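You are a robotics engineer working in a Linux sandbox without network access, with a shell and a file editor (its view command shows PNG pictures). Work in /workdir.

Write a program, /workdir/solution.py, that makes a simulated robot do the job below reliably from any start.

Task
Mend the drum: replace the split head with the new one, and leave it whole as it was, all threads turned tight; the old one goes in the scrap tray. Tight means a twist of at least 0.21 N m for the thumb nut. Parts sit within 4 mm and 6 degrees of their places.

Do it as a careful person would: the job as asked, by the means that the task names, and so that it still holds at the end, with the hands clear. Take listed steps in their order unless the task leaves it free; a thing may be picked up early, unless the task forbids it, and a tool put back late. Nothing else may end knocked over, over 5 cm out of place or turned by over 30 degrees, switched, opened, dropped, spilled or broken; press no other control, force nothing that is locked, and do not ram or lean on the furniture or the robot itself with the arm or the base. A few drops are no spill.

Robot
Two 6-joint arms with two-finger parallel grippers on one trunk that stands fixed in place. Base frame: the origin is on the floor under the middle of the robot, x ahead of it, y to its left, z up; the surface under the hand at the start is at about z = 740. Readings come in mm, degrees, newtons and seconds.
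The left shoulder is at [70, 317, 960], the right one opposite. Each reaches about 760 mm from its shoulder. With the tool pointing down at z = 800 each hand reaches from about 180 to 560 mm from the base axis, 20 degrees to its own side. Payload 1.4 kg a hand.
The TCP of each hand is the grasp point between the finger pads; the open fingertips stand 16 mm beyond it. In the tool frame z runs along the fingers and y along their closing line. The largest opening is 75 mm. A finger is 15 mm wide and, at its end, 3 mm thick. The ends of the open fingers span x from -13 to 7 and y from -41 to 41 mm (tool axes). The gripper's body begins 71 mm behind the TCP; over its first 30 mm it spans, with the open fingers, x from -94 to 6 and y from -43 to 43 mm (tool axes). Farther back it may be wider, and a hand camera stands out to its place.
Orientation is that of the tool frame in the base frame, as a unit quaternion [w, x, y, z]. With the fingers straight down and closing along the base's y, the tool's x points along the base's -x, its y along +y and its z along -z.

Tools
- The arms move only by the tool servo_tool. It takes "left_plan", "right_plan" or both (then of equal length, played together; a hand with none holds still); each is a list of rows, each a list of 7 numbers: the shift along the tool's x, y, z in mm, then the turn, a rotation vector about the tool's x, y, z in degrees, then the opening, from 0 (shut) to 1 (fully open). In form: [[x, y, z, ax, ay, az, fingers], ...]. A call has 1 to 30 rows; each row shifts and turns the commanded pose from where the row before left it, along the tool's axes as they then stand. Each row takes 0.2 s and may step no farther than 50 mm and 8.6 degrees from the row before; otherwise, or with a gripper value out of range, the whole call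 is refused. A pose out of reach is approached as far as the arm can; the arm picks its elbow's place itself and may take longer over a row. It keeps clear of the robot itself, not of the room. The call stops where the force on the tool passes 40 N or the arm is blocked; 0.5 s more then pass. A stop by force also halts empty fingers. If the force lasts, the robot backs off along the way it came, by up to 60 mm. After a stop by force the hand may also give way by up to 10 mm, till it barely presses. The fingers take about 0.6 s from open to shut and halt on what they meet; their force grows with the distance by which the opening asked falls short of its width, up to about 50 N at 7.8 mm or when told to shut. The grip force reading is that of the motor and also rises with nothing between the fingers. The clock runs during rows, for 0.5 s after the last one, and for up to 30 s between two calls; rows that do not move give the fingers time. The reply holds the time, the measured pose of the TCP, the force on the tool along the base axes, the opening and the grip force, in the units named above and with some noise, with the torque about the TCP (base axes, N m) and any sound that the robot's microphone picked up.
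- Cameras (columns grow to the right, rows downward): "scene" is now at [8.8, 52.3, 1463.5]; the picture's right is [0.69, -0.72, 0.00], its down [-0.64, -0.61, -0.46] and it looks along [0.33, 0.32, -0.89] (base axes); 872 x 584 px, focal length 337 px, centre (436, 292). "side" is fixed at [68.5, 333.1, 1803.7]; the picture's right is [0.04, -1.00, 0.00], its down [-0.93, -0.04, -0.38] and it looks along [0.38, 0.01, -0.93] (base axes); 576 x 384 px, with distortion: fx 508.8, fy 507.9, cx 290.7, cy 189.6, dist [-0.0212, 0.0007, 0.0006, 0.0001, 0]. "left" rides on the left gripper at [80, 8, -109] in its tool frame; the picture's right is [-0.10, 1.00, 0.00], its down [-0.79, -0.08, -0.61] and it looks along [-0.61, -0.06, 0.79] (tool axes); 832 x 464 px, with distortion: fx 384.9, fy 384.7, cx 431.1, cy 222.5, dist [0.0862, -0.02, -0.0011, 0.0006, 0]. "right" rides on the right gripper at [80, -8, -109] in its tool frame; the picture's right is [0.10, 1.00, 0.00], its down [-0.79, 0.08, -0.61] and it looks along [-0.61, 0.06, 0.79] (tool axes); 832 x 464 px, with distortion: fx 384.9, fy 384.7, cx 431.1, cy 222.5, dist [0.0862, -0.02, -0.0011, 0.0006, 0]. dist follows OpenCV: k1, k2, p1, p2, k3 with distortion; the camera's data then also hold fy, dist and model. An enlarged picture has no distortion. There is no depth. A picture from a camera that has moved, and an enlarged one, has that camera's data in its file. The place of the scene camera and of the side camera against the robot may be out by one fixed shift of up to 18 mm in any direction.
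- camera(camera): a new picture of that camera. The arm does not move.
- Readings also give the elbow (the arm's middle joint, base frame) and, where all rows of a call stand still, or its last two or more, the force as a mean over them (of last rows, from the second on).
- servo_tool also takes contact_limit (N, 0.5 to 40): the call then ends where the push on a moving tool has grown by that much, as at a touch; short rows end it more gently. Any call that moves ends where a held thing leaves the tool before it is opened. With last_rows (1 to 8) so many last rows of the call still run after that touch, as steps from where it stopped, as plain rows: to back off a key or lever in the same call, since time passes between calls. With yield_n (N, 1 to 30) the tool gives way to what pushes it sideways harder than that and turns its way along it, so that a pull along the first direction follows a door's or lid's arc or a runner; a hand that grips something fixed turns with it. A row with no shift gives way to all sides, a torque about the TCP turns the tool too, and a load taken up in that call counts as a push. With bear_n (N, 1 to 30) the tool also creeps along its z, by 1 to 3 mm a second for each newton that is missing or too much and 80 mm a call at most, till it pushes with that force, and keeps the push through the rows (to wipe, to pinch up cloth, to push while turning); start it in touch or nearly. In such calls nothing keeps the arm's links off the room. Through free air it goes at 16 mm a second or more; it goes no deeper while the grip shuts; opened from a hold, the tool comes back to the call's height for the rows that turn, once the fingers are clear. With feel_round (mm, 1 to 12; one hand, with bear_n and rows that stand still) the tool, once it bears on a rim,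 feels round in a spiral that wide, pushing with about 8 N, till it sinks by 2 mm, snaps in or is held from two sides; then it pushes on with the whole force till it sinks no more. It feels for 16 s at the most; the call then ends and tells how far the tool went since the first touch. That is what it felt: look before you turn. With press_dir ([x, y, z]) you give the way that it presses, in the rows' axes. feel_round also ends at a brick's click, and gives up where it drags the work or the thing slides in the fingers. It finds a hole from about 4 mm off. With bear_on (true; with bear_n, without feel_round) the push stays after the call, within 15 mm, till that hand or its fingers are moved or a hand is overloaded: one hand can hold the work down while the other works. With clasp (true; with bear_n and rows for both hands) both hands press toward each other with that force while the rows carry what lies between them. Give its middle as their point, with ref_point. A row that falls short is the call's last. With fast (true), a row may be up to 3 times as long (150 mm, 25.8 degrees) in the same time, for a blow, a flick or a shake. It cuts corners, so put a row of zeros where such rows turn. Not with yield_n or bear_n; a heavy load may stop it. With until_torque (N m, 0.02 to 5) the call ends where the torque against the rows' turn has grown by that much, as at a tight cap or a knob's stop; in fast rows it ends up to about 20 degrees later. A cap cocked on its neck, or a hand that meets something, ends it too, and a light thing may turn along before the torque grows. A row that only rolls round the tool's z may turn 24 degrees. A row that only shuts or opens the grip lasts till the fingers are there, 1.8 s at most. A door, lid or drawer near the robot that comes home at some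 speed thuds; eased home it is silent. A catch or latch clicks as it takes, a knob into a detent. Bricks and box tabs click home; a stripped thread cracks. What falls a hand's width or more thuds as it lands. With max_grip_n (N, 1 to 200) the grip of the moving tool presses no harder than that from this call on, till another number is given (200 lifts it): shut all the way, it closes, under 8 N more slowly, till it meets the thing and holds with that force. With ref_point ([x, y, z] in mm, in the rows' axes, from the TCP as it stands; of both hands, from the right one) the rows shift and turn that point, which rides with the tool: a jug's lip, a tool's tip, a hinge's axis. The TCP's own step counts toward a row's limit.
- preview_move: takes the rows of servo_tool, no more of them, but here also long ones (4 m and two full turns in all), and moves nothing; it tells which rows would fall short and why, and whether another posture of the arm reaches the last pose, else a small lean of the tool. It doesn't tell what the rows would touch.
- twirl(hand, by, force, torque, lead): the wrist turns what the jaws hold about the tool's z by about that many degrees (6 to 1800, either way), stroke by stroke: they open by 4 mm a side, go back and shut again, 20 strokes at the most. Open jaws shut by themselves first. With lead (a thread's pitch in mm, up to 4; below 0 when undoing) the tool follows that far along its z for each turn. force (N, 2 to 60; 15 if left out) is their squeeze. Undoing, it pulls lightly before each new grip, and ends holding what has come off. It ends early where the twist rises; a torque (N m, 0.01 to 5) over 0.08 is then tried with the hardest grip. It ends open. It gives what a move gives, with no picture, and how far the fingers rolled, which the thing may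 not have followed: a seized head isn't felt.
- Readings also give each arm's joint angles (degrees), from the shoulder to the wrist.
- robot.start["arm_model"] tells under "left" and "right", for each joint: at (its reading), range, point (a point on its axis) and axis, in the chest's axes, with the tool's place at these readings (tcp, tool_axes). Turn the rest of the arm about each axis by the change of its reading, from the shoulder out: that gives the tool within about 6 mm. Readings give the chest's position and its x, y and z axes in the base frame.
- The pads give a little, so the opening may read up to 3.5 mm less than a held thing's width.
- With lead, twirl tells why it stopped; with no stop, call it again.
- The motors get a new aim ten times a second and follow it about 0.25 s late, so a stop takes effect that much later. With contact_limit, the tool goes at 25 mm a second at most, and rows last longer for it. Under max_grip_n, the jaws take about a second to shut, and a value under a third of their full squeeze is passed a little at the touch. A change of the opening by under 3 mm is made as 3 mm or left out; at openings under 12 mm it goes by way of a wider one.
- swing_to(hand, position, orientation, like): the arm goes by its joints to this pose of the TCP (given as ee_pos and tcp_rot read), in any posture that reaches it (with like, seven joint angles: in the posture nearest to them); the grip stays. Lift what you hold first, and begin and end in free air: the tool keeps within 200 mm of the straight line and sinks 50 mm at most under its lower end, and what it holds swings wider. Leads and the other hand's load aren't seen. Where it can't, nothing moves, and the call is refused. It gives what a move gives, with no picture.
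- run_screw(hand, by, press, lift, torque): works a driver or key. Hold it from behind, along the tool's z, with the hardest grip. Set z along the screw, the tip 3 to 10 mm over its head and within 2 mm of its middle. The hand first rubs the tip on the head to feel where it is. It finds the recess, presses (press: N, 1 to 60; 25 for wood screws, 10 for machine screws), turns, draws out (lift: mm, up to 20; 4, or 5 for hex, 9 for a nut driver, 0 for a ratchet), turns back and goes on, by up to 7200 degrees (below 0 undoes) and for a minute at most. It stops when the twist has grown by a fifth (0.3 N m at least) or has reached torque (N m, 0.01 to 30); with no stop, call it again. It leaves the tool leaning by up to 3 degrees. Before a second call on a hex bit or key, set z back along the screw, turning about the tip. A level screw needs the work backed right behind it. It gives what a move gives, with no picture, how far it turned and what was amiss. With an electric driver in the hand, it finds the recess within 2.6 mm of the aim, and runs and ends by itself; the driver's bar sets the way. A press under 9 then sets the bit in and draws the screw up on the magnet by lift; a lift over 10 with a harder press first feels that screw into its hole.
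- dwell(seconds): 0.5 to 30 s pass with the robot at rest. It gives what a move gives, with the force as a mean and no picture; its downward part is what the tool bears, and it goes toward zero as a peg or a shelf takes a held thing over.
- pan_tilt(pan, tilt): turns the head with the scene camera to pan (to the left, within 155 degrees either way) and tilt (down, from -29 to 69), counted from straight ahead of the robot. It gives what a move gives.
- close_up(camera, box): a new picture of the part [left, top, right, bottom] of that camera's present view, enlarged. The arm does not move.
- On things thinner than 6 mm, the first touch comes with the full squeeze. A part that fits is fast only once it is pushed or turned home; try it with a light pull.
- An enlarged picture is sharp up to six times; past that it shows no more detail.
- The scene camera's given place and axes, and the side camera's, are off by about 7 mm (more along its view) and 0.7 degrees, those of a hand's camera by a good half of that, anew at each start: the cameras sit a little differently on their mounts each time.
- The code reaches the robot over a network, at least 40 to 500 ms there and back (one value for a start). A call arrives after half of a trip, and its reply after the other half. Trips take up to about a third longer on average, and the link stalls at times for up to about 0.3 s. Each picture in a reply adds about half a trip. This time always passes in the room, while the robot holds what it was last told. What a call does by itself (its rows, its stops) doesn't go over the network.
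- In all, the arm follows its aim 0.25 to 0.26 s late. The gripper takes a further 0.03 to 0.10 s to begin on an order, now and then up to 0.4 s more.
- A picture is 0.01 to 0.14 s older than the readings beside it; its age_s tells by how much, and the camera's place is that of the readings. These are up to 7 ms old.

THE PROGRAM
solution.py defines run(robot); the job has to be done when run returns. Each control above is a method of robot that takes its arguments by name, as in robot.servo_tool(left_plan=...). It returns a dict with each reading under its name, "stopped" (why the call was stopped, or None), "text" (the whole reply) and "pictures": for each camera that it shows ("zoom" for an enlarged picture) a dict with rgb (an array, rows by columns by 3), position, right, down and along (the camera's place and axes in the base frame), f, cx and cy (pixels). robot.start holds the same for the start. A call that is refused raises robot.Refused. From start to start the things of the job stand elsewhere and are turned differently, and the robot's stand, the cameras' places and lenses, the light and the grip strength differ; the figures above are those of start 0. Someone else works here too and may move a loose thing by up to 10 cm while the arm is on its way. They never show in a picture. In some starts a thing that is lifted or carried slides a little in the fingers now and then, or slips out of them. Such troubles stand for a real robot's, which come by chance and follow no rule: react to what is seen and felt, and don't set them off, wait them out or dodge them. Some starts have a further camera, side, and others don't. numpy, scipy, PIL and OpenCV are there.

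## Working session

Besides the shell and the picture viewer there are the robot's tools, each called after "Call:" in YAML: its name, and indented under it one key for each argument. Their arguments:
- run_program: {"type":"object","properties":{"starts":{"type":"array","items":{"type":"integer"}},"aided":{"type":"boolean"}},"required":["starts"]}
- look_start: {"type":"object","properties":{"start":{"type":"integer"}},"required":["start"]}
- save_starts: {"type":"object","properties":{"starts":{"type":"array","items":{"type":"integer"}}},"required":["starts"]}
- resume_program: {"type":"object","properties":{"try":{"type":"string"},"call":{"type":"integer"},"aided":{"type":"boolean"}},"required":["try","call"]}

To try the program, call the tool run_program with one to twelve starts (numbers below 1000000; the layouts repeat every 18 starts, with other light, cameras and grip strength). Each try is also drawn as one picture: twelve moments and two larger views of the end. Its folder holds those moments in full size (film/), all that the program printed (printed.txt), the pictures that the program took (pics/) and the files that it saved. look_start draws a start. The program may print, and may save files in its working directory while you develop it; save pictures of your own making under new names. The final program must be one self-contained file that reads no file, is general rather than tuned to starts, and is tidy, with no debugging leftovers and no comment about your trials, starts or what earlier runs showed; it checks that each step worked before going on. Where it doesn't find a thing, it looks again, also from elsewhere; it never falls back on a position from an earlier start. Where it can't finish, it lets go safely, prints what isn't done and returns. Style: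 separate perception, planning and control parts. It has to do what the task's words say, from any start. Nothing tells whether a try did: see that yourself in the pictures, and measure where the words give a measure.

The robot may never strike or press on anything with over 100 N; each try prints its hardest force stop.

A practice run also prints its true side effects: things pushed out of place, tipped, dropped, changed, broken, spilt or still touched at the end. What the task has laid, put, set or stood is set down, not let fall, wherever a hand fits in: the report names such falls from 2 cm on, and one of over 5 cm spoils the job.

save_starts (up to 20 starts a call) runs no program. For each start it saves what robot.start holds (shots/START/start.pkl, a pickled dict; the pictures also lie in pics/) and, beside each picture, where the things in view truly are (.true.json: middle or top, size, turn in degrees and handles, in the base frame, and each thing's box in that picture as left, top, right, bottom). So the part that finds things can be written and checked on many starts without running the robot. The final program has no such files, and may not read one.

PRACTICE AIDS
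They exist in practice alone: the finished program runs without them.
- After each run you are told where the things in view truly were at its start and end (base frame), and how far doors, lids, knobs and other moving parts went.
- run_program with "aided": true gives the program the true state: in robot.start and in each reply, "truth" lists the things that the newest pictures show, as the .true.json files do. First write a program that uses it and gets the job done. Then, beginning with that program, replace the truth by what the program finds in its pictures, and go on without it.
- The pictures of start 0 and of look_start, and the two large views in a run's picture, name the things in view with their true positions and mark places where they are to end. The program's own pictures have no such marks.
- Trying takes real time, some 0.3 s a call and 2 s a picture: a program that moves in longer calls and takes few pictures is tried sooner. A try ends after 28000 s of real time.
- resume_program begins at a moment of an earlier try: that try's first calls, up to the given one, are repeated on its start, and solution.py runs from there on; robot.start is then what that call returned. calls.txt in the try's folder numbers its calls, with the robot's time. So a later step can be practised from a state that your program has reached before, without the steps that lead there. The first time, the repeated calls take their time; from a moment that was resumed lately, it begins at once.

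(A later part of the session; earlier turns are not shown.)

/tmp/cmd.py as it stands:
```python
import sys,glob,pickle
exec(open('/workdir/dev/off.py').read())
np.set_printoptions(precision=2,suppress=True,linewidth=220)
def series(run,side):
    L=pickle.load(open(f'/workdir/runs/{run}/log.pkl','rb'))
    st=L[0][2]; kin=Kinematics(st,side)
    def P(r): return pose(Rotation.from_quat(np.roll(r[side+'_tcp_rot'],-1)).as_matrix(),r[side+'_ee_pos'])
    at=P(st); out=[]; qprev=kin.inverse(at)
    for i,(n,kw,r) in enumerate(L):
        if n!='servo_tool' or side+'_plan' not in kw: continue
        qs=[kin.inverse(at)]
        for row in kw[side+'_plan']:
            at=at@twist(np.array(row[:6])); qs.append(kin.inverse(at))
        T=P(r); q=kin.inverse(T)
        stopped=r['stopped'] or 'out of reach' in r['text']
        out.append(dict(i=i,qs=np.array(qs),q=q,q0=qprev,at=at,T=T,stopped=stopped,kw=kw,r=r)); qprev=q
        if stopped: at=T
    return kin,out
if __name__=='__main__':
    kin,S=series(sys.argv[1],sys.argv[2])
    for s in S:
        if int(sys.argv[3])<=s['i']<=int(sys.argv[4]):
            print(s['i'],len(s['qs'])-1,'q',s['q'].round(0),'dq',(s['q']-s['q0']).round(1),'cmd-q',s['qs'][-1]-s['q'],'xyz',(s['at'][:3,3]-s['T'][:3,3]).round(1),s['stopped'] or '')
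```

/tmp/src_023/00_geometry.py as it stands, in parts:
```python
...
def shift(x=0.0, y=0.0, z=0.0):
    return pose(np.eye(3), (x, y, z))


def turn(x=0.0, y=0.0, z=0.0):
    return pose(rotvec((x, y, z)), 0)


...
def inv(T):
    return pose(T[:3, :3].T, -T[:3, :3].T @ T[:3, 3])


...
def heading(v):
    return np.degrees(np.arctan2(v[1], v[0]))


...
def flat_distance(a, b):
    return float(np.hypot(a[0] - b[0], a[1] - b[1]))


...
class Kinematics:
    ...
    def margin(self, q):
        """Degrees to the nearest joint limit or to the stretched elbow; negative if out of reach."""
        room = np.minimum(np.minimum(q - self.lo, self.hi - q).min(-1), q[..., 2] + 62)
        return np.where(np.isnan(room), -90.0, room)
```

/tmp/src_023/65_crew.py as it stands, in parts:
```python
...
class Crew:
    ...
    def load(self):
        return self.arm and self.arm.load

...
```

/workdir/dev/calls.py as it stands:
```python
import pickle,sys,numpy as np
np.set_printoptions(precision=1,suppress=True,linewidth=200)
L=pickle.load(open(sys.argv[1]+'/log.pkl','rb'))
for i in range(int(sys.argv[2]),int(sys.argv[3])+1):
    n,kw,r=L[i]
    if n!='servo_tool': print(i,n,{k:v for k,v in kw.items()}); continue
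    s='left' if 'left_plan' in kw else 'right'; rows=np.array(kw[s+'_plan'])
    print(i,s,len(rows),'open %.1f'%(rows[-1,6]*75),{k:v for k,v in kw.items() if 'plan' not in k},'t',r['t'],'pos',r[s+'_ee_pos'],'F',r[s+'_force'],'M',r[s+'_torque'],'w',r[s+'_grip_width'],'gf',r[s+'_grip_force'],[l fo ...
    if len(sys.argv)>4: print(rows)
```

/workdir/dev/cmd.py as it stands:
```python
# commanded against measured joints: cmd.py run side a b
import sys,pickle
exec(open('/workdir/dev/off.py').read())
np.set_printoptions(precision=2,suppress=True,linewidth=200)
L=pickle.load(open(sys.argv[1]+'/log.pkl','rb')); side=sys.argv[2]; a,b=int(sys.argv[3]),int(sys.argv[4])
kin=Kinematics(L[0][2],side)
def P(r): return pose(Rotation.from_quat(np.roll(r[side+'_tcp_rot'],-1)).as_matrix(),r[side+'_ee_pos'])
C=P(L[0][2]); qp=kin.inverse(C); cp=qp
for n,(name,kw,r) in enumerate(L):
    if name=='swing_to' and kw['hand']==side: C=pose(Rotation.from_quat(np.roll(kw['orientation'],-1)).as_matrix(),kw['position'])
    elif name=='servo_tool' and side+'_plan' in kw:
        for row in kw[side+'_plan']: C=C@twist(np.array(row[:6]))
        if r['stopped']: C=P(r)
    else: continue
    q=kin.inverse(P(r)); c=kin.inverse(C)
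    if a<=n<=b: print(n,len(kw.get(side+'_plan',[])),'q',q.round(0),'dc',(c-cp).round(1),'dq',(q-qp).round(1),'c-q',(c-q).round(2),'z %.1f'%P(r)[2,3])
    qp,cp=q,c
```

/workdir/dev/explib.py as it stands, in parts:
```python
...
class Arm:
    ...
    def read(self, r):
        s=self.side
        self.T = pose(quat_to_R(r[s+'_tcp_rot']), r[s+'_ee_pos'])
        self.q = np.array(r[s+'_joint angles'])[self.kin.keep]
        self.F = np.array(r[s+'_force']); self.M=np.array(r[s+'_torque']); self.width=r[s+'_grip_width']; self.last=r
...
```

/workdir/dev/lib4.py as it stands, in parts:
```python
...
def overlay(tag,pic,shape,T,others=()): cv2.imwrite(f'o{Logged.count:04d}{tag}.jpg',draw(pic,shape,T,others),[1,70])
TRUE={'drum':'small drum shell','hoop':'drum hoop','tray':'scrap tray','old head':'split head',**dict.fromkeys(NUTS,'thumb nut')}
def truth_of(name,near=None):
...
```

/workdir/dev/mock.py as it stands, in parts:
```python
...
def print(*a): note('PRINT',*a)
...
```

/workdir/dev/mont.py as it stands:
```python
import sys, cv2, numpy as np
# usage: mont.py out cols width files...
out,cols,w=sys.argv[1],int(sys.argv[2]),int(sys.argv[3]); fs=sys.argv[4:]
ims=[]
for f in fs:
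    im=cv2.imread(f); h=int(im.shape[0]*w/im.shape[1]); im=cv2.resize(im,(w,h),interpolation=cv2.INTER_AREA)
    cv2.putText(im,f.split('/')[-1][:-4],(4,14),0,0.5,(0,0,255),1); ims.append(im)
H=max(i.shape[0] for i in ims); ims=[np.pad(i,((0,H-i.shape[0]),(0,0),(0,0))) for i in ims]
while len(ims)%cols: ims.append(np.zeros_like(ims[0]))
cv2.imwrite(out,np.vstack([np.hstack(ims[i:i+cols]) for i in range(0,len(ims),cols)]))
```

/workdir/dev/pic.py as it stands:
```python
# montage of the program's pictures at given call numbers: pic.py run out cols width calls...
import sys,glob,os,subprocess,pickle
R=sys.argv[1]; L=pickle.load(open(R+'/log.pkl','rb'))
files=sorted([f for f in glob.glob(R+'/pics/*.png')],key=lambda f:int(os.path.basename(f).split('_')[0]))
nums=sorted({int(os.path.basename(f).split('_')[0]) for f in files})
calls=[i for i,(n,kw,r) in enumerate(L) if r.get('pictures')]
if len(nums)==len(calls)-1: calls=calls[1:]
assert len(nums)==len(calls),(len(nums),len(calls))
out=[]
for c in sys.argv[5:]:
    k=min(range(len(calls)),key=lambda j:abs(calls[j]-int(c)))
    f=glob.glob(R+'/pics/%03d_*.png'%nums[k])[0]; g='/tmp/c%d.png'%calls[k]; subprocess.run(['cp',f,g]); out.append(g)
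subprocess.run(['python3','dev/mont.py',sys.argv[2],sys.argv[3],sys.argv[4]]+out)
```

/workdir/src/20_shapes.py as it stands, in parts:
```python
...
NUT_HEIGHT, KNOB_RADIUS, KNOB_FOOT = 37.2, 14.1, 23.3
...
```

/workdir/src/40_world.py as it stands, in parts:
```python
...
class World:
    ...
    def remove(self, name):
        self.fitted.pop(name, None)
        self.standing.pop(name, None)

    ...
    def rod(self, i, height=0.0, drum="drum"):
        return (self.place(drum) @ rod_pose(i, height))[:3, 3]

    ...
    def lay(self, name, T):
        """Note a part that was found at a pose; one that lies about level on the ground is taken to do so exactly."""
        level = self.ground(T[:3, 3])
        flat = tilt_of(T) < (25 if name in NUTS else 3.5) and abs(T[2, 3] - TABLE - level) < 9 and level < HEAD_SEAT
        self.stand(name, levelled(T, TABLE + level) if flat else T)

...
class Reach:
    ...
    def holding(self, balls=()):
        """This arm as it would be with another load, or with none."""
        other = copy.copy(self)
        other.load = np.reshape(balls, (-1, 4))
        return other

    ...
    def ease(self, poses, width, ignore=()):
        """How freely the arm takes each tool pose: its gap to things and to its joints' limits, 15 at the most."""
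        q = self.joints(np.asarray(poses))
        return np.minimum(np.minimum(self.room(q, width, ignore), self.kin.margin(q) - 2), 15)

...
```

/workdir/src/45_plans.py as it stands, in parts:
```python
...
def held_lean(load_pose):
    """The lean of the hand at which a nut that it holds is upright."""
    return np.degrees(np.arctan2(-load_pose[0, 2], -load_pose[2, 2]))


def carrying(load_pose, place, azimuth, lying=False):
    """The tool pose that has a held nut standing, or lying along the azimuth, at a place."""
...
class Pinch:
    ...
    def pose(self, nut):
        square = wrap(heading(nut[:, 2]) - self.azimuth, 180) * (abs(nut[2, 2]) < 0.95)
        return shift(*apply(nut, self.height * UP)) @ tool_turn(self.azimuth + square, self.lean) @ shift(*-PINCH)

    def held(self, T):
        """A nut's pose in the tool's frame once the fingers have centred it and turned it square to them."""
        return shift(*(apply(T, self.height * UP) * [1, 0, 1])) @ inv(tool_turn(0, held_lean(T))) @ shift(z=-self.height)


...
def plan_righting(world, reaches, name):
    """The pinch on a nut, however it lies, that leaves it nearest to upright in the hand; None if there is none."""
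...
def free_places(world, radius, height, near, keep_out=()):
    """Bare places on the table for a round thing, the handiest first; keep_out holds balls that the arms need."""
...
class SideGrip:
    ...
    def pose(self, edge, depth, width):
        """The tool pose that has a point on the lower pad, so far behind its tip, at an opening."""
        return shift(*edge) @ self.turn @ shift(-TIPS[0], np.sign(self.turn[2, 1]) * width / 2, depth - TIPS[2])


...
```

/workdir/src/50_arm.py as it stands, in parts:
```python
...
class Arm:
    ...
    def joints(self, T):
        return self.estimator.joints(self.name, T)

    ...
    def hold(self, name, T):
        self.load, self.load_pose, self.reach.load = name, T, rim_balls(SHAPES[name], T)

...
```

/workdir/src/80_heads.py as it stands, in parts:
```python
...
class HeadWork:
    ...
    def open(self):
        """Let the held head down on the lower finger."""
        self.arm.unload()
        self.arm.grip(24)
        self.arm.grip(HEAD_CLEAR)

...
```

```bash
cd /workdir && grep -v "^ *File\|^    \S\|Trace\|^     " runs/025_start69/notes.txt | tail -22 | cut -c1-220; python3 dev/cmd.py runs/025_start69 left 85 104
```

```text
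   stroke 140.4 -> 2.34  homing [-1.48  0.5 ] end miss [ 5.02  2.84 -1.91] w 28.0 Mz 0.0 F [-8.8  9.4  0.4]
 look drum l 0.4 # 84 sup 0.43 n 528 sur 4 d [ 2.8  2.   0.  -1.7] est [418.7   3. ] -0.9 true [420, 10, 783] -137 0
  core l 0 # 84 sup 0.54 n 205 sur 2 d [ 0.8  0.2 -0.3 -0.6]
   settle miss [-3.28  5.63 -4.09] lead [-0.77  0.37 -1.04]
   settle miss [ 1.83 -2.11  4.64] lead [ 0.22 -1.32  0.19]
   settle miss [ 7.17 -3.28  6.96] lead [-0.33 -0.69 -1.2 ]
   settle miss [-3.76  1.76 -6.41] lead [-2.48  0.29 -3.29]
   settle miss [-0.2  -0.91  2.11] lead [-1.35 -0.23 -1.37]
   stroke 140.2 -> 2.73  homing [-2.88  1.24] end miss [ 4.36  2.94 -1.44] w 28.0 Mz -0.05 F [-6.8  7.7  0. ]
 look drum l 0.4 # 93 sup 0.44 n 534 sur 9 d [ 3.4  3.2  0.8 -2.6] est [421.5   4. ] -2.6 true [422, 12, 783] -140 0
  core l 0 # 93 sup 0.55 n 200 sur 3 d [ 1.   0.4 -0.1 -0.8]
   settle miss [-4.34  3.37 -1.63] lead [-1.29  0.04 -2.  ]
   settle miss [ 2.84 -1.05  1.96] lead [ 0.01 -0.97 -1.51]
   stroke 140.1 -> 3.11  homing [-4.2   2.16] end miss [ 2.8   6.09 -0.03] w 27.7 Mz -0.08 F [-8.   9.1  0.1]
 look drum l 0.4 # 99 sup 0.40 n 520 sur 3 d [3.5 1.5 0.6 0.1] est [424.3   6.2] -5.1 true [422, 12, 783] -140 0
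  core l 0 # 99 sup 0.58 n 207 sur 1 d [ 0.6 -0.5 -0.1 -0.1]
   settle miss [ 1.3  -1.44  0.06] lead [-0.84 -0.66 -2.1 ]
   stroke 139.5 -> 3.50  homing [-5.43  2.3 ] end miss [ 4.28  5.42 -0.71] w 28.0 Mz -0.07 F [-7.7  8.6 -0.3]
MISHAP # 102 play < swing < regrip < take_off < remove_nuts | a pose is beyond the left arm's reach
numpy.linalg.LinAlgError: SVD did not converge

END t 206.4 real 485 cpu 36 {'swing_to': (11, 32), 'servo_tool': (62, 330), 'pan_tilt': (6, 17), 'camera': (21, 32), 'close_up': (4, 6)}
85 3 q [-26.  67. -60.  69. -36.  78.] dc [-0.   1.6 -0.4 -2.4  0.  -1. ] dq [-0.   1.1  0.1 -2.3 -0.1 -0.3] c-q [ 0.19  0.19  1.34 -0.94 -0.33 -0.59] z 867.5
86 2 q [-26.  66. -57.  68. -37.  78.] dc [-0.6 -2.9  4.2 -1.5  0.  -0. ] dq [-0.3 -0.7  3.5 -1.1 -0.1 -0.3] c-q [-0.13 -2.08  2.12 -1.32 -0.25 -0.36] z 856.9
87 2 q [-26.  66. -55.  67. -37.  78.] dc [ 0.6  2.2 -2.8  2.  -0.   0.9] dq [ 0.3 -0.3  1.6 -0.9  0.1  0.1] c-q [ 0.23  0.38 -2.25  1.5  -0.31  0.53] z 851.7
88 2 q [-26.  66. -59.  69. -37.  78.] dc [-0.   0.9 -2.5  1.5  0.  -0.9] dq [ 0.1 -0.1 -3.6  2.  -0.  -0. ] c-q [ 0.14  1.39 -1.14  0.98 -0.26 -0.36] z 869.5
89 2 q [-26.  66. -57.  68. -37.  78.] dc [-0.6 -2.3  3.1 -2.2  0.  -0. ] dq [-0.3  0.1  1.7 -1.2  0.  -0.1] c-q [-0.14 -1.01  0.23 -0.07 -0.28 -0.33] z 860.3
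90 19 q [-40.  64. -53.  66.  31. -70.] dc [ -13.5   -0.4    3.    -1.3   69.9 -147.7] dq [ -13.3   -2.4    4.3   -1.9   67.9 -147.9] c-q [-0.31  0.99 -1.03  0.52  1.69 -0.13] z 856.7
91 3 q [-40.  67. -63.  73.  33. -70.] dc [-0.   3.  -9.1  6.2  0.  -0.2] dq [-0.1  3.3 -9.9  6.3  1.2  0.4] c-q [-0.23  0.65 -0.21  0.4   0.48 -0.71] z 872.7
92 8 q [-26.  68. -63.  73. -36.  78.] dc [ 14.1   0.4  -0.6   0.1 -69.9 148.8] dq [ 13.5   0.8  -0.4   0.3 -68.9 147.8] c-q [ 0.3   0.31 -0.4   0.22 -0.55  0.33] z 871.4
94 3 q [-27.  70. -66.  72. -36.  78.] dc [-0.6  1.4 -0.5 -2.3  0.  -1. ] dq [-0.3  2.  -2.7 -0.8 -0.1 -0.3] c-q [-0.04 -0.3   1.8  -1.22 -0.44 -0.34] z 866.9
95 2 q [-26.  68. -61.  70. -36.  78.] dc [ 0.6 -2.8  4.  -1.3 -0.   0.9] dq [ 0.3 -1.8  5.1 -2.2 -0.1  0.3] c-q [ 0.29 -1.34  0.66 -0.33 -0.37  0.32] z 859.3
96 19 q [-40.  64. -53.  66.  32. -70.] dc [ -14.3   -1.3    5.    -2.2   69.9 -148.9] dq [ -13.7   -3.9    7.4   -3.4   68.7 -148.1] c-q [-0.35  1.23 -1.71  0.9   0.86 -0.45] z 855.4
97 3 q [-40.  71. -71.  77.  32. -69.] dc [  0.8   6.2 -16.    9.7  -0.9   1. ] dq [  0.4   6.9 -18.2  10.8   0.1   0.9] c-q [ 0.03  0.59  0.48 -0.2  -0.1  -0.34] z 875.6
98 8 q [-26.  71. -71.  77. -36.  78.] dc [ 13.4   0.6  -1.    0.3 -69.  147.8] dq [ 13.3  -0.    0.5  -0.6 -68.8 147.2] c-q [ 0.16  1.23 -1.02  0.68 -0.34  0.28] z 878.3
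100 3 q [-26.  70. -66.  73. -36.  78.] dc [ 0.2 -2.6  5.6 -4.3  0.   0.2] dq [ 0.1 -0.8  5.2 -3.9  0.  -0.2] c-q [ 0.27 -0.55 -0.59  0.22 -0.35  0.65] z 862.4
101 19 q [-40.  65. -56.  68.  31. -69.] dc [ -14.3   -3.7    9.6   -4.6   69.9 -148.8] dq [ -13.5   -5.1    9.9   -5.    67.9 -147.3] c-q [-0.47  0.84 -0.89  0.68  1.6  -0.85] z 857.9
102 3 q [-39.  72. -73.  78.  32. -69.] dc [  0.8   7.5 -18.2  10.1  -1.    1.8] dq [  0.2   7.  -17.5  10.1   0.9   0.5] c-q [ 0.23  1.37 -1.51  0.71 -0.33  0.53] z 874.6
103 1 q [-40.  72. -73.  78.  32. -69.] dc [-0.2 -1.3  1.3 -0.6  0.3 -0.5] dq [-0.1 -0.4 -0.   0.3 -0.2 -0.5] c-q [ 0.18  0.54 -0.16 -0.11  0.13  0.52] z 878.6
104 1 q [-40.  nan  nan  nan  32. -69.] dc [0. 0. 0. 0. 0. 0.] dq [-0.   nan  nan  nan  0.   0.3] c-q [0.23  nan  nan  nan 0.1  0.19] z 879.8
```

```bash
cd /workdir && grep -n "first nut" runs/025_start66/notes.txt | head -12 | cut -c1-230; echo ...; awk '/CHECKPOINT 6/{p=1} p' runs/025_start66/notes.txt | grep -v "travel\|route\|core\|look drum" | head -50 | cut -c1-230
```

```text
137: held first nut # 146 sup 0.76 n 107 moved [ 0.4 -0.5 -2.8  0.9  0.3 -0. ] tilt 0.9 w 27.8 est [515.4   4.3 867.4] true [517, 8, 868] -50 2
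145: held first nut # 150 sup 0.81 n 106 moved [ 0.1 -0.1 -0.2 -0.2  0.   0. ] tilt 0.6 w 27.8 est [553.   69.3 776.6] true [554, 72, 777] -152 2
147: look first nut l 0.4 # 155 sup 0.71 n 128 sur 1 d [-2.2  1.3  0.4  0.1] est [555.1  66.8] -103.2 true [556, 69, 758] -152 0
505:PICK first nut left -50 24 32.7 tilt 0
508: look first nut l 0.4 # 536 sup 0.09 n 114 sur 1 d [-1.9  0.2 -0.2  0.1] est [556.7  68.2] -103.2 true [503, 154, 758] -152 180
509: look first nut l 6 # 536 sup 0.13 n 110 sur 7 d [-16.8   0.7  -0.4   0.1] est [556.7  68.2] -103.2 true [503, 154, 758] -152 180
510: look first nut s 0.4 # 537 sup 0.13 n 97 sur 0 d [-0.4 -0.1 -0.   0. ] est [556.7  68.2] -103.2 true [503, 154, 758] -152 180
511: look first nut s 6 # 537 sup 0.19 n 98 sur 12 d [15.6 14.6  0.1 -0. ] est [556.7  68.2] -103.2 true [503, 154, 758] -152 180
512:MISHAP # 537 confirm < pick_up < fetch < fit_nuts | the first nut is not seen where it was
522: fallen first nut # 555 sup 0.81 n 142 sur 0 est [500.9 152.3 764. ] tilt 180 toward 42 true [503, 154, 758] -152 180
523: fallen first nut # 556 sup 0.80 n 142 sur 0 est [502.1 152.7 762.1] tilt 180 toward 61 true [503, 154, 758] -152 180
524:PICK first nut left -43 45 8.0 tilt 180
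...
CHECKPOINT 6 532 put the thumb nuts back t 970.0 real 2187
PICK first nut left -50 24 32.7 tilt 0
 look first nut l 0.4 # 536 sup 0.09 n 114 sur 1 d [-1.9  0.2 -0.2  0.1] est [556.7  68.2] -103.2 true [503, 154, 758] -152 180
 look first nut l 6 # 536 sup 0.13 n 110 sur 7 d [-16.8   0.7  -0.4   0.1] est [556.7  68.2] -103.2 true [503, 154, 758] -152 180
 look first nut s 0.4 # 537 sup 0.13 n 97 sur 0 d [-0.4 -0.1 -0.   0. ] est [556.7  68.2] -103.2 true [503, 154, 758] -152 180
 look first nut s 6 # 537 sup 0.19 n 98 sur 12 d [15.6 14.6  0.1 -0. ] est [556.7  68.2] -103.2 true [503, 154, 758] -152 180
MISHAP # 537 confirm < pick_up < fetch < fit_nuts | the first nut is not seen where it was
 look tray s 0.4 # 545 sup 0.62 n 201 sur 1 d [-0.1  0.4 -0.2 -0. ] est [ 241.  -247.6] 40.2 true [247, -248, 755] -139 0
 look second nut s 0.4 # 547 sup 0.69 n 98 sur 4 d [-1.9 -1.2  0.  -0. ] est [458.6 164.5] 64.3 true [458, 164, 758] -79 0
 look third nut s 0.4 # 549 sup 0.64 n 88 sur 0 d [ 0.8 -0.3  0.1  0. ] est [341.2 -98.4] 33.0 true [345, -99, 758] 159 0
 look fourth nut s 0.4 # 551 sup 0.72 n 102 sur 3 d [-0.3 -2.2 -0.2 -0. ] est [ 495.5 -148. ] -112.0 true [495, -147, 758] -98 0
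 look old head s 0.4 # 553 sup 0.47 n 185 sur 0 d [ 0.2  0.   0.2 -0. ] est [ 236.5 -272.3] -0.0 true [240, -275, 752] -169 0
 fallen first nut # 555 sup 0.81 n 142 sur 0 est [500.9 152.3 764. ] tilt 180 toward 42 true [503, 154, 758] -152 180
 fallen first nut # 556 sup 0.80 n 142 sur 0 est [502.1 152.7 762.1] tilt 180 toward 61 true [503, 154, 758] -152 180
PICK first nut left -43 45 8.0 tilt 180
 fallen first nut # 559 sup 0.84 n 116 sur 1 est [503.6 153.3 758.7] tilt 178 toward -33 true [503, 154, 758] -152 180
   settle miss [ 1.54  2.   -0.75] lead [0 0 0]
 held first nut # 563 sup 0.71 n 76 moved [ 0.8  0.1 -0.8  0.2  0.8 -0. ] tilt 179.6 w 11.9 est [502.2 157.  791.2] true [501, 155, 790] -152 180
MISHAP # 563 needed < set_down < fetch < fit_nuts | there is no place for the first nut
MISHAP # 566 needed < set_down < fetch < fit_nuts | there is no place for the first nut
MISHAP # 569 needed < set_down < fetch < fit_nuts | there is no place for the first nut
MISHAP # 572 needed < set_down < fetch < fit_nuts | there is no place for the first nut
MISHAP # 575 needed < set_down < fetch < fit_nuts | there is no place for the first nut
MISHAP # 578 needed < set_down < fetch < fit_nuts | there is no place for the first nut
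   lower 6.0 miss [ 4.65 -2.64  0.84] F [-1.1  0.1  3.6]
END t 1063.0 real 2373 cpu 134 {'swing_to': (44, 104), 'servo_tool': (374, 1852), 'pan_tilt': (14, 31), 'camera': (109, 150), 'close_up': (45, 64)}
```

```bash
cd /workdir && cat dev/track.py | head -20; python3 - <<'EOF'
import pickle
L=pickle.load(open('/workdir/runs/025_start66/log.pkl','rb'))
last=None
for n,(name,kw,r) in enumerate(L):
    t=r.get('truth')
    if not t or n<150: continue
    t=t['things'] if isinstance(t,dict) else t
    c=[(x['centre'],x['yaw'],x['tilt']) for x in t if x['name']=='thumb nut' and x['centre'][0]>480 and x['centre'][1]>40 and x['centre'][2]<800]
    if c and c!=last: print(n,name,r.get('t'),c,r.get('left_ee_pos'),r.get('right_ee_pos'))
    if c: last=c; seen=n
EOF
grep -n "CHECKPOINT\|HEAD\|sound\|thud" runs/025_start66/notes.txt | cut -c1-200
```

```text
# list changes in the true state of things over the calls of a run
import pickle,sys,numpy as np
L=pickle.load(open(sys.argv[1]+'/log.pkl','rb')); want=sys.argv[2]; lo=int(sys.argv[3]) if len(sys.argv)>3 else 0; hi=int(sys.argv[4]) if len(sys.argv)>4 else 9999
known=[]
for i,(n,kw,r) in enumerate(L):
    t=r.get('truth'); t=t['things'] if isinstance(t,dict) else t
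    if not r.get('pictures'): continue
    for x in t or []:
        if want in x['name'] and 'centre' in x:
            c=np.array(x['centre'])
            if not any(np.linalg.norm(c-k)<4 and abs(x['tilt']-tl)<5 for k,tl in known):
                known.append((c,x['tilt']))
                if lo<=i<=hi: print(i,n,x['name'],c,x['yaw'],x['tilt'])
150 close_up None [([554.0, 72.0, 777.0], -152.0, 2)] None None
151 servo_tool 285.1 [([556.0, 69.0, 759.0], -152.0, 1)] [551.6, 79.4, 776.0] [117.3, -516.2, 1038.9]
153 servo_tool 286.8 [([556.0, 69.0, 758.0], -152.0, 0)] [552.2, 80.1, 776.7] [117.3, -516.2, 1038.9]
534 servo_tool 980.0 [([541.0, 97.0, 764.0], -142.0, 171)] [556.4, 93.9, 819.6] [116.3, -518.8, 1042.3]
535 servo_tool 981.2 [([503.0, 154.0, 758.0], -152.0, 180)] [551.5, 77.2, 811.5] [116.3, -518.8, 1042.3]
562 servo_tool 1022.3 [([501.0, 155.0, 790.0], -152.0, 180)] [494.7, 163.8, 801.9] [116.3, -518.8, 1042.3]
580 servo_tool 1049.9 [([542.0, 125.0, 781.0], -153.0, 178)] [535.3, 132.1, 793.6] [116.3, -518.8, 1042.3]
581 servo_tool 1052.8 [([549.0, 123.0, 759.0], -153.0, 179)] [542.1, 131.3, 770.0] [116.3, -518.8, 1042.3]
2:CHECKPOINT 0 0 find the parts t 0 real 0
18:CHECKPOINT 1 20 take the thumb nuts off t 27.3 real 40
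383:CHECKPOINT 2 419 take the hoop off t 758.6 real 1774
400:CHECKPOINT 3 434 put the split head in the scrap tray t 797.8 real 1848
406:HEAD drum left -90 -66 14 -105 38 t 804.2
424:CHECKPOINT 4 464 lay the new head on the shell t 854.4 real 1936
425:HEAD rest left -90 -27 22 -66 14 t 854.4
461:CHECKPOINT 5 501 put the hoop back t 915.7 real 2060
504:CHECKPOINT 6 532 put the thumb nuts back t 970.0 real 2187
```

```bash
cd /workdir && python3 dev/calls.py runs/025_start66 530 536 v | cut -c1-260 | head -60; sed -n 495,508p runs/025_start66/notes.txt | cut -c1-200; python3 dev/pic.py runs/025_start66 view/a.png 2 700 532 536
```

```text
530 swing_to {'hand': 'left', 'position': [362.5458398758204, 68.72518128377595, 876.2165882468889], 'like': [29.8, 31.4, 0.0, 89.2, 62.5, 87.4, 76.4], 'orientation': [-0.03236452093933532, -0.3966318274454313, 0.9173965972198823, 0.004383451955492758]}
531 left 23 open 24.0 {} t 970.0 pos [119.4, 518.4, 1043.8] F [1.5, 1.0, 1.3] M [0.07, 0.02, 0.03] w 24.1 gf 0.0 []
[[-16.9   6.   -9.5   1.   -0.5  -0.6   0.3]
 [-29.5  11.4 -11.9   1.2  -0.4  -1.2   0.3]
 [-28.4  13.2 -11.6   1.1  -0.5  -1.2   0.3]
 [-27.2  15.  -11.2   1.   -0.7  -1.3   0.3]
 [-25.8  16.6 -10.9   0.9  -0.8  -1.3   0.3]
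 [-24.4  18.1 -10.5   0.8  -0.9  -1.3   0.3]
 [-22.8  19.5 -10.2   0.7  -1.   -1.2   0.3]
 [-21.1  20.7  -9.9   0.6  -1.1  -1.2   0.3]
 [-19.4  21.8  -9.6   0.4  -1.2  -1.2   0.3]
 [-17.6  22.7  -9.3   0.3  -1.3  -1.2   0.3]
 [-15.7  23.5  -9.    0.2  -1.4  -1.2   0.3]
 [-13.8  24.2  -8.7  -0.   -1.4  -1.2   0.3]
 [-11.9  24.6  -8.4  -0.2  -1.5  -1.2   0.3]
 [-10.   25.   -8.2  -0.3  -1.5  -1.2   0.3]
 [ -8.1  25.1  -7.9  -0.5  -1.5  -1.2   0.3]
 [ -6.2  25.1  -7.7  -0.7  -1.5  -1.2   0.3]
 [ -4.3  25.   -7.4  -0.8  -1.4  -1.1   0.3]
 [ -2.5  24.7  -7.2  -1.   -1.4  -1.1   0.3]
 [ -0.7  24.3  -7.   -1.2  -1.4  -1.1   0.3]
 [  1.   23.8  -6.9  -1.3  -1.3  -1.1   0.3]
 [  2.7  23.1  -6.7  -1.5  -1.2  -1.    0.3]
 [  4.2  22.4  -6.5  -1.6  -1.1  -1.    0.3]
 [  2.6  10.9  -3.1  -0.9  -0.5  -0.5   0.3]]
532 close_up {'camera': 'scene', 'box': [372, 227, 497, 352]}
533 swing_to {'hand': 'left', 'position': [119.65109016048106, 519.1239081055018, 1044.5736632773308], 'like': [-74.5, -17.4, 0.0, 104.5, 72.2, 90.4, 0.4], 'orientation': [0.14338286375669082, -0.5995293839140327, 0.7793982140293837, 0.11200132219039877]}
534 left 30 open 55.0 {} t 980.0 pos [556.4, 93.9, 819.6] F [-0.6, -0.6, 0.0] M [0.11, 0.05, 0.07] w 55.1 gf 0.1 []
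[[  0.    0.    0.    0.    0.    0.    0.7]
 [ -9.2  -9.    3.9   1.2  -0.    2.6   0.7]
 [-11.4 -15.2   5.1   1.6   0.1   3.9   0.7]
 [-11.4 -15.8   5.8   1.6   0.1   3.9   0.7]
 [-11.5 -16.3   6.5   1.6   0.1   3.9   0.7]
 [-11.5 -16.9   7.2   1.6   0.1   3.9   0.7]
 [-11.5 -17.4   7.8   1.6   0.1   3.9   0.7]
 [-11.5 -17.9   8.5   1.6   0.1   3.9   0.7]
 [-11.4 -18.5   9.2   1.6   0.1   3.9   0.7]
 [-11.4 -19.    9.9   1.6   0.1   3.9   0.7]
 [-11.4 -19.5  10.6   1.6   0.1   3.9   0.7]
 [-11.3 -20.   11.3   1.6   0.1   3.9   0.7]
 [-11.3 -20.5  11.9   1.6   0.1   3.9   0.7]
 [-11.2 -21.   12.6   1.6   0.1   3.9   0.7]
 [-11.2 -21.5  13.3   1.6   0.1   3.9   0.7]
 [-11.1 -21.9  13.9   1.6   0.1   3.9   0.7]
 [-11.  -22.4  14.6   1.6   0.1   3.9   0.7]
 [-10.9 -22.8  15.2   1.6   0.1   3.9   0.7]
 [-10.8 -23.2  15.8   1.6   0.1   3.9   0.7]
 [-10.7 -23.6  16.4   1.7   0.1   3.9   0.7]
 [-10.5 -24.   17.    1.7   0.1   3.9   0.7]
 [-10.4 -24.4  17.6   1.7   0.1   3.9   0.7]
 [-10.3 -24.8  18.1   1.7   0.1   3.9   0.7]
 [-10.1 -25.1  18.6   1.7   0.1   3.9   0.7]
 [ -9.9 -25.5  19.1   1.7   0.1   3.9   0.7]
 [ -9.8 -25.8  19.6   1.7   0.1   3.9   0.7]
 [ -9.6 -26.1  20.1   1.7   0.1   3.9   0.7]
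 [ -9.4 -26.3  20.5   1.7   0.1   3.8   0.7]
 [ -9.2 -26.6  20.9   1.7   0.1   3.8   0.7]
 [ -9.  -26.9  21.3   1.7   0.1   3.8   0.7]]
535 left 3 open 55.0 {} t 981.2 pos [551.5, 77.2, 811.5] F [-6.4, 2.7, 0.6] M [0.0, 0.04, -0.02] w 55.1 gf 0.1 []
[[ -4.7 -13.4  10.9   0.9   0.1   1.9   0.7]
 look drum s 0.4 # 527 sup 0.59 n 217 sur 0 d [-0.1  0.   0.4  0. ] est [416.7   7.9] 1.4 true [418, 9, 783] -133 0
  core s 0 # 527 sup 0.69 n 104 sur 0 d [0.1 0.1 0.  0. ]
 sight hoop # 527 sup 0.61 n 311 moved [ 0.3 -0.2  0.3 -0.5 -0.2 -0.1] rel [ 1.9 -1.9 68.8] yaw 0.0 tilt 0.2 true [419, 7, 821] -133 0 true [418, 9, 783] -133 0
DOWN 3 [ 1.89 -1.95 68.61  1.86 -1.99 69.1   1.89 -2.02 68.96  1.93 -1.99 68.47] [ 2.8 -0.6  2.2]
   route 0 32.0
   travel l miss [ 0.43  0.4   0.47 -0.19 -0.41  0.4 ] fr [0.32 0.69 0.4  0.35 0.25 0.32] sag [ 0.05 -0.06 -0.09 -0.14 -0.07 -0.05]
 look drum s 0.4 # 532 sup 0.43 n 912 sur 2 d [ 1.4 -2.1  0.5 -0.1] est [416.7   8. ] 1.5 
  core s 0 # 532 sup 0.72 n 136 sur 0 d [-0.1  0.  -0.1 -0. ]
 fitted hoop 532 sup 0.54 n 573 [ 1.31 -1.86  0.65 -0.06  0.05 -0.03]
CHECKPOINT 6 532 put the thumb nuts back t 970.0 real 2187
PICK first nut left -50 24 32.7 tilt 0
   route 0 32.0
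   travel l miss [ 0.02  0.26  0.05 -0.29 -0.07  0.05] fr [0.31 0.73 0.39 0.39 0.26 0.32] sag [ 0.05 -0.03 -0.09 -0.16 -0.08 -0.05]
 look first nut l 0.4 # 536 sup 0.09 n 114 sur 1 d [-1.9  0.2 -0.2  0.1] est [556.7  68.2] -103.2 true [503, 154, 758] -152 180
```

```bash
cd /workdir && cat > dev/ck.py <<'EOF'
# offline access to a checkpoint: crew=load(path)
exec(open('/workdir/dev/off.py').read())
import pickle as _pickle
def load(path):
    class U(_pickle.Unpickler):
        def persistent_load(self,i): return None if i=='robot' else globals()[i[2:]]
    return U(open(path,'rb')).load()[1]
EOF
cat > /tmp/d66.py <<'EOF'
exec(open('/workdir/dev/ck.py').read())
crew=load('/workdir/runs/025_start66/ck_6.pkl'); W=crew.world; name='first nut'
W.lay(name,shift(503,154,777.2)@turn(x=180))
p=plan_righting(W,crew.reaches,name); print(vars(p))
nut=W.pose(name); lp=p.held(inv(p.pose(nut))@nut); print(held_lean(lp))
arm=crew.arms[p.side]; arm.hold(name,lp); W.remove(name); reach=arm.reach
places=free_places(W,KNOB_RADIUS+10,NUT_HEIGHT,W.rod(0),()); print(len(places),places[:3])
for place in places[:200:40]:
    poses=np.array([carrying(lp,place,heading(place-reach.kin.base)+a,True) for a in (-80,80,-55,55)])
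    print(place,reach.ease(poses,60,['table']),reach.ease(shift(z=50)@poses,60),reach.holding().ease(poses,60),reach.kin.margin(reach.joints(poses)))
print(reach.joints(poses), (poses[0]@lp).round(2))
EOF
python3 /tmp/d66.py
```

```text
{'side': 'left', 'azimuth': np.float64(-18.22905939018457), 'lean': 45, 'height': 8.0}
-135.0
2024 [[604. -42. 740.]
 [580. -66. 740.]
 [592. -54. 740.]]
[604. -42. 740.] [-999. -999. -999. -999.] [-999. -999. -999. -999.] [-999. -999. -999. -999.] [-90. -90. -90. -90.]
[628. -42. 740.] [-999. -999. -999. -999.] [-999. -999. -999. -999.] [-999. -999. -999. -999.] [-90. -90. -90. -90.]
[568. 198. 740.] [-999. -999. -999. -999.] [-999. -999. -999. -999.] [-999. -999. -999. -999.] [-90. -90. -90. -90.]
[640. -54. 740.] [-999. -999. -999. -999.] [-999. -999. -999. -999.] [-999. -999. -999. -999.] [-90. -90. -90. -90.]
[568. 258. 740.] [-999. -999. -999. -999.] [-999. -999. -999. -999.] [-999. -999. -999. -999.] [-90. -90. -90. -90.]
[[-20.4   nan   nan   nan  37.5  51.7]
 [ 12.9   nan   nan   nan -41.9 -57. ]
 [-16.2   nan   nan   nan  26.7  29.9]
 [  8.8   nan   nan   nan -31.  -35.4]] [[  0.    1.   -0.1 569.7]
 [ -0.    0.1   1.  239.5]
 [  1.    0.    0.  754.1]
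 [  0.    0.    0.    1. ]]
```

```bash
cd /workdir && for x in "59 hoop" "59 new" "58 hoop" "44 hoop" "38 hoop"; do set -- $x; echo == $x; python3 dev/track.py runs/025_start$1 $2 380 600 | tail -14 | tr '\n' ';' | sed 's/servo_tool//g; s/drum hoop//g; s/new head//g' | cut -c1-700; echo; done
```

```text
== 59 hoop
386 camera  [355. -69. 873.] -128.0 1;389 camera  [624. 230. 764.] -11.0 2;393 camera  [631. 228. 752.] -15.0 0;547 camera  [640. 290. 752.] -15.0 0;573 camera  [636. 297. 788.] -10.0 2;578 camera  [345. -60. 852.] -37.0 3;581 close_up  [347. -63. 840.] -37.0 1;587 close_up  [348. -68. 840.] -38.0 1;593 close_up  [353. -72. 839.] -37.0 0;

== 59 new
522 camera  [686.  10. 833.] -155.0 23;527 camera  [350. -78. 868.] 123.0 11;531 camera  [350. -75. 843.] 123.0 10;544 close_up  [350. -65. 809.] 122.0 0;

== 58 hoop
414 camera  [379. -23. 865.] -126.0 2;417 camera  [649. 301. 763.] -71.0 2;421 camera  [657. 301. 752.] -71.0 0;493 camera  [648. 307. 787.] -66.0 2;502 close_up  [635. 299. 752.] -61.0 0;519 camera  [686. 300. 752.] -61.0 0;548 camera  [680. 298. 792.] -61.0 2;553 camera  [378. -22. 854.] -128.0 3;556 close_up  [381. -27. 840.] -128.0 1;565 close_up  [382. -28. 836.] -128.0 2;571 close_up  [385. -31. 821.] -128.0 0;

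== 44 hoop
429 camera  [414.  12. 862.] -132.0 3;432 camera  [654. 327. 762.] -73.0 3;436 camera  [663. 328. 752.] -73.0 0;512 close_up  [654. 331. 752.] -67.0 0;533 camera  [644. 334. 786.] -64.0 3;538 camera  [412.  12. 855.] -132.0 2;541 close_up  [416.  11. 840.] -134.0 1;547 close_up  [420.   5. 839.] -134.0 1;550 close_up  [421.   4. 821.] -134.0 0;

== 38 hoop
533 camera  [485.  72. 871.] -36.0 2;536 camera  [326. 207. 773.] -41.0 1;540 camera  [331. 206. 752.] -41.0 0;
```

```bash
cd /workdir && cat >> /tmp/d66.py <<'EOF'
print('range',places.min(0),places.max(0))
P=places[np.argsort(np.linalg.norm(places-reach.kin.base,axis=1))][::25][:12]
asides=np.array((-110,-80,80,110,-55,55,0,180))
for place in P:
    poses=np.array([carrying(lp,place,heading(place-reach.kin.base)+a,True) for a in asides])
    print(place[:2],round(flat_distance(place,reach.kin.base)),reach.ease(poses,60,['table']).round(),reach.ease(shift(z=50)@poses,60).round(),reach.holding().ease(poses,60).round())
print(reach.joints(poses))
EOF
python3 /tmp/d66.py | tail -21
```

```text
range [ 208. -750.  740.] [1048.  486.  740.]
[304.  78.] 330 [ -27.  -10.  -12.   15. -999. -999. -999. -999.] [ -41.   -3.   -7.   15. -999. -999. -999. -999.] [ -27.  -10.  -12.   -1. -999. -999. -999. -999.]
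[304. -42.] 420 [ -34.   -2. -999.  -72. -999. -999. -999. -999.] [ -52. -999. -999.  -44. -999. -999. -999. -999.] [ -34.   -2. -999.  -72. -999. -999. -999. -999.]
[520. 294.] 460 [   1. -999. -999.   15. -999. -999. -999. -999.] [  15. -999. -999.   15. -999. -999. -999. -999.] [  -1. -999. -999.   -1. -999. -999. -999. -999.]
[520. 174.] 477 [ -52. -999. -999.   15. -999. -999. -999. -999.] [ -22. -999. -999.   15. -999. -999. -999. -999.] [ -52. -999. -999.   -1. -999. -999. -999. -999.]
[544. 198.] 495 [ -31. -999. -999.   15. -999. -999. -999. -999.] [ -10. -999. -999.   15. -999. -999. -999. -999.] [ -31. -999. -999.   -1. -999. -999. -999. -999.]
[568. 294.] 508 [  -1. -999. -999.   15. -999. -999. -999. -999.] [  15. -999. -999.   15. -999. -999. -999. -999.] [  -1. -999. -999.   -1. -999. -999. -999. -999.]
[580. 282.] 520 [  11. -999. -999.   15. -999. -999. -999. -999.] [  15. -999. -999.   15. -999. -999. -999. -999.] [  -1. -999. -999.   -1. -999. -999. -999. -999.]
[592. 282.] 532 [  15. -999. -999.   15. -999. -999. -999. -999.] [  15. -999. -999.   15. -999. -999. -999. -999.] [  -1. -999. -999.   -1. -999. -999. -999. -999.]
[544.  54.] 543 [ -82. -999. -999.   14. -999. -999. -999. -999.] [ -44. -999. -999.   15. -999. -999. -999. -999.] [ -82. -999. -999.   -1. -999. -999. -999. -999.]
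[568.  90.] 550 [ -66. -999. -999.    8. -999. -999. -999. -999.] [ -44. -999. -999.   10. -999. -999. -999. -999.] [ -66. -999. -999.   -1. -999. -999. -999. -999.]
[556.  42.] 559 [ -68. -999. -999. -999. -999. -999. -999. -999.] [ -44. -999. -999. -999. -999. -999. -999. -999.] [ -68. -999. -999. -999. -999. -999. -999. -999.]
[628. 282.] 568 [-999. -999. -999. -999. -999. -999. -999. -999.] [-999. -999. -999. -999. -999. -999. -999. -999.] [-999. -999. -999. -999. -999. -999. -999. -999.]
[[-17.6   nan   nan   nan  43.2  91.9]
 [-16.    nan   nan   nan  38.1  53.5]
 [ 14.3   nan   nan   nan -42.5 -58.9]
 [ 15.9   nan   nan   nan -47.8 -97.4]
 [-12.3   nan   nan   nan  27.3  30.9]
 [ 10.6   nan   nan   nan -31.7 -36.4]
 [ -0.9   nan   nan   nan  -2.2  -2.8]
 [ -0.8  54.   20.  -27.1  -2.3 177.1]]
```

```bash
cd /workdir && for x in "38 503 507" "44 503 507" "58 490 497"; do set -- $x; echo == $x; python3 dev/calls.py runs/025_start$1 $2 $3 | cut -c1-330; grep -A3 -B6 "MISHAP # \(506\|496\)" runs/025_start$1/notes.txt | cut -c1-200; done
```

```text
== 38 503 507
503 left 27 open 24.0 {} t 928.9 pos [430.1, 116.3, 870.7] F [-5.1, 2.4, -0.3] M [-0.03, 0.01, -0.07] w 23.8 gf 0.0 []
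504 camera {'camera': 'left'}
505 left 7 open 24.0 {} t 931.5 pos [427.7, 117.4, 835.8] F [1.7, -0.2, 0.9] M [-0.01, 0.07, -0.03] w 23.8 gf 0.0 []
506 left 17 open 0.0 {} t 935.1 pos [425.4, 115.8, 872.1] F [0.1, -1.1, 0.4] M [-0.05, -0.01, 0.02] w 0.0 gf 44.5 ['stopped in row 13 (left hand): the held thing left the tool; the commanded pose is now the measured one']
507 left 1 open 0.0 {} t 935.9 pos [425.5, 116.2, 872.1] F [-0.9, 0.1, -0.6] M [-0.01, -0.02, -0.02] w 0.0 gf 44.7 []
   route 0 32.0
   travel l miss [ 0.13 -0.1  -0.07  0.26  0.12 -0.07] fr [0.23 0.74 0.44 0.33 0.37 0.28] sag [ 0.05 -0.06  0.08 -0.06  0.01  0.03]
 look drum l 0.4 # 504 sup 0.36 n 426 sur 3 d [-1.5 -2.  -1.  -0.1] est [485.9  66.6] 1.8 true [488, 64, 783] -43 0
  core l 0 # 504 sup 0.54 n 47 sur 4 d [-2.1  0.5 -0.1 -0. ]
   settle miss [-0.33  0.84  0.24] lead [0 0 0]
   # 506 servo_tool ['stopped in row 13 (left hand): the held thing left the tool; the commanded pose is now the measured one']
MISHAP # 506 _send < play < glide < hoist < take < remove_hoop | stopped in row 13 (left hand): the held thing left the tool; the commanded pose is now the measured one
   route 0 32.0
   travel l miss [ 0.24  0.2  -0.15  0.05 -0.31 -0.  ] fr [0.27 0.68 0.45 0.39 0.33 0.28] sag [ 0.07 -0.06  0.09 -0.09 -0.02  0.03]
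 look drum s 0.4 # 513 sup 0.45 n 580 sur 5 d [ 0.4  2.1 -1.4  1.8] est [484.7  66.7] 1.8 
== 44 503 507
503 left 27 open 24.0 {} t 949.6 pos [590.1, 305.5, 804.8] F [-7.7, -0.4, -0.1] M [0.03, 0.01, -0.04] w 23.8 gf 0.1 []
504 camera {'camera': 'left'}
505 left 7 open 24.0 {} t 952.0 pos [587.7, 305.2, 768.5] F [0.8, 0.2, 1.4] M [-0.02, 0.02, -0.04] w 23.8 gf 0.0 []
506 left 14 open 0.0 {} t 956.2 pos [586.6, 305.7, 805.2] F [-0.6, 0.6, 0.2] M [0.0, 0.01, 0.01] w 0.0 gf 39.1 ['stopped in row 14 (left hand): the held thing left the tool; the commanded pose is now the measured one']
507 left 1 open 0.0 {} t 957.0 pos [586.5, 306.9, 806.3] F [2.0, 0.0, -0.9] M [0.0, 0.02, 0.0] w 0.0 gf 38.8 []
  hoop take [(-3, 'l'), (3, 'l'), (3, 'l')]
   route 0 32.0
   travel l miss [ 0.04 -0.34  1.3   0.03  0.43 -0.16] fr [0.29 0.6  0.48 0.48 0.29 0.31] sag [ 0.15 -0.12 -0.03 -0.15 -0.15  0.12]
 look hoop l 0.4 # 504 sup 0.55 n 302 sur 2 d [-1.4 -1.4  0.2 -0. ] est [660.5 334.2] 62.4 true [663, 328, 752] -73 0
   settle miss [ 0.34 -2.28 -2.01] lead [0 0 0]
   # 506 servo_tool ['stopped in row 14 (left hand): the held thing left the tool; the commanded pose is now the measured one']
MISHAP # 506 _send < play < glide < hoist < take < take_hoop < fit_hoop | stopped in row 14 (left hand): the held thing left the tool; the commanded pose is now the measured one
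   anchor moved [ 0.03 -0.04  0.85 -0.73  0.08  0.03]
   route 0 32.0
   travel l miss [-0.04  0.26  0.05  0.23 -0.11  0.24] fr [0.28 0.56 0.57 0.45 0.28 0.35] sag [ 0.15 -0.1   0.03 -0.13 -0.16  0.14]
== 58 490 497
490 left 7 open 24.0 {} t 897.8 pos [579.3, 273.9, 766.0] F [0.0, 0.2, 1.2] M [-0.03, 0.03, -0.04] w 24.4 gf 0.1 []
491 left 13 open 0.0 {} t 901.5 pos [571.7, 272.7, 792.7] F [6.5, 0.7, -3.8] M [-0.05, 0.17, 0.02] w 2.8 gf 56.9 []
492 left 4 open 0.0 {} t 902.9 pos [572.1, 272.5, 804.4] F [-2.0, 0.5, -4.2] M [-0.07, 0.09, 0.04] w 2.8 gf 57.6 []
493 camera {'camera': 'left'}
494 close_up {'camera': 'scene', 'box': [378, 222, 505, 349]}
495 swing_to {'hand': 'left', 'position': [574.2875826477689, 273.12697982974214, 805.7388628518111], 'like': [-2.0, 63.7, 0.0, 47.5, 70.6, 88.9, 105.8], 'orientation': [0.014854861518198745, 0.8086067150109922, -0.5881467268852711, -0.004235703312273248]}
496 left 21 open 0.0 {} t 906.4 pos [568.2, 264.9, 849.0] F [-6.6, -1.6, -1.2] M [0.02, -0.06, 0.0] w 0.0 gf 38.1 ['stopped in row 5 (left hand): the held thing left the tool; the commanded pose is now the measured one']
497 left 1 open 0.0 {} t 907.2 pos [569.6, 266.7, 849.4] F [-8.8, -0.6, -0.6] M [0.0, -0.03, 0.0] w 0.0 gf 38.1 []
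   hoist short -0.29643297288498616
 held hoop # 493 sup 0.41 n 149 moved [-4.  -0.1 -0.9  0.7  0.8 -1.4] tilt 1.2 w 2.8 est [655.  302.  789.6] true [648, 307, 787] -66 2
 look drum s 0.4 # 494 sup 0.57 n 583 sur 2 d [-0.6  0.3 -0.7 -0. ] est [387.2 -34.1] 6.6 true [383, -29, 783] -128 0
  core s 0 # 494 sup 0.72 n 225 sur 0 d [0.1 0.  0.1 0. ]
   route 2 32.0
   # 496 servo_tool ['stopped in row 5 (left hand): the held thing left the tool; the commanded pose is now the measured one']
MISHAP # 496 _send < play < travel < put_on < fit_hoop | stopped in row 5 (left hand): the held thing left the tool; the commanded pose is now the measured one
   anchor moved [-0.01  0.11  0.16 -0.53 -0.05  0.08]
   route 0 32.0
   travel l miss [-0.37  0.54  0.31 -0.11 -0.26 -0.11] fr [0.17 0.84 0.62 0.36 0.25 0.32] sag [ 0.02 -0.03 -0.08 -0.25 -0.06 -0.06]
```

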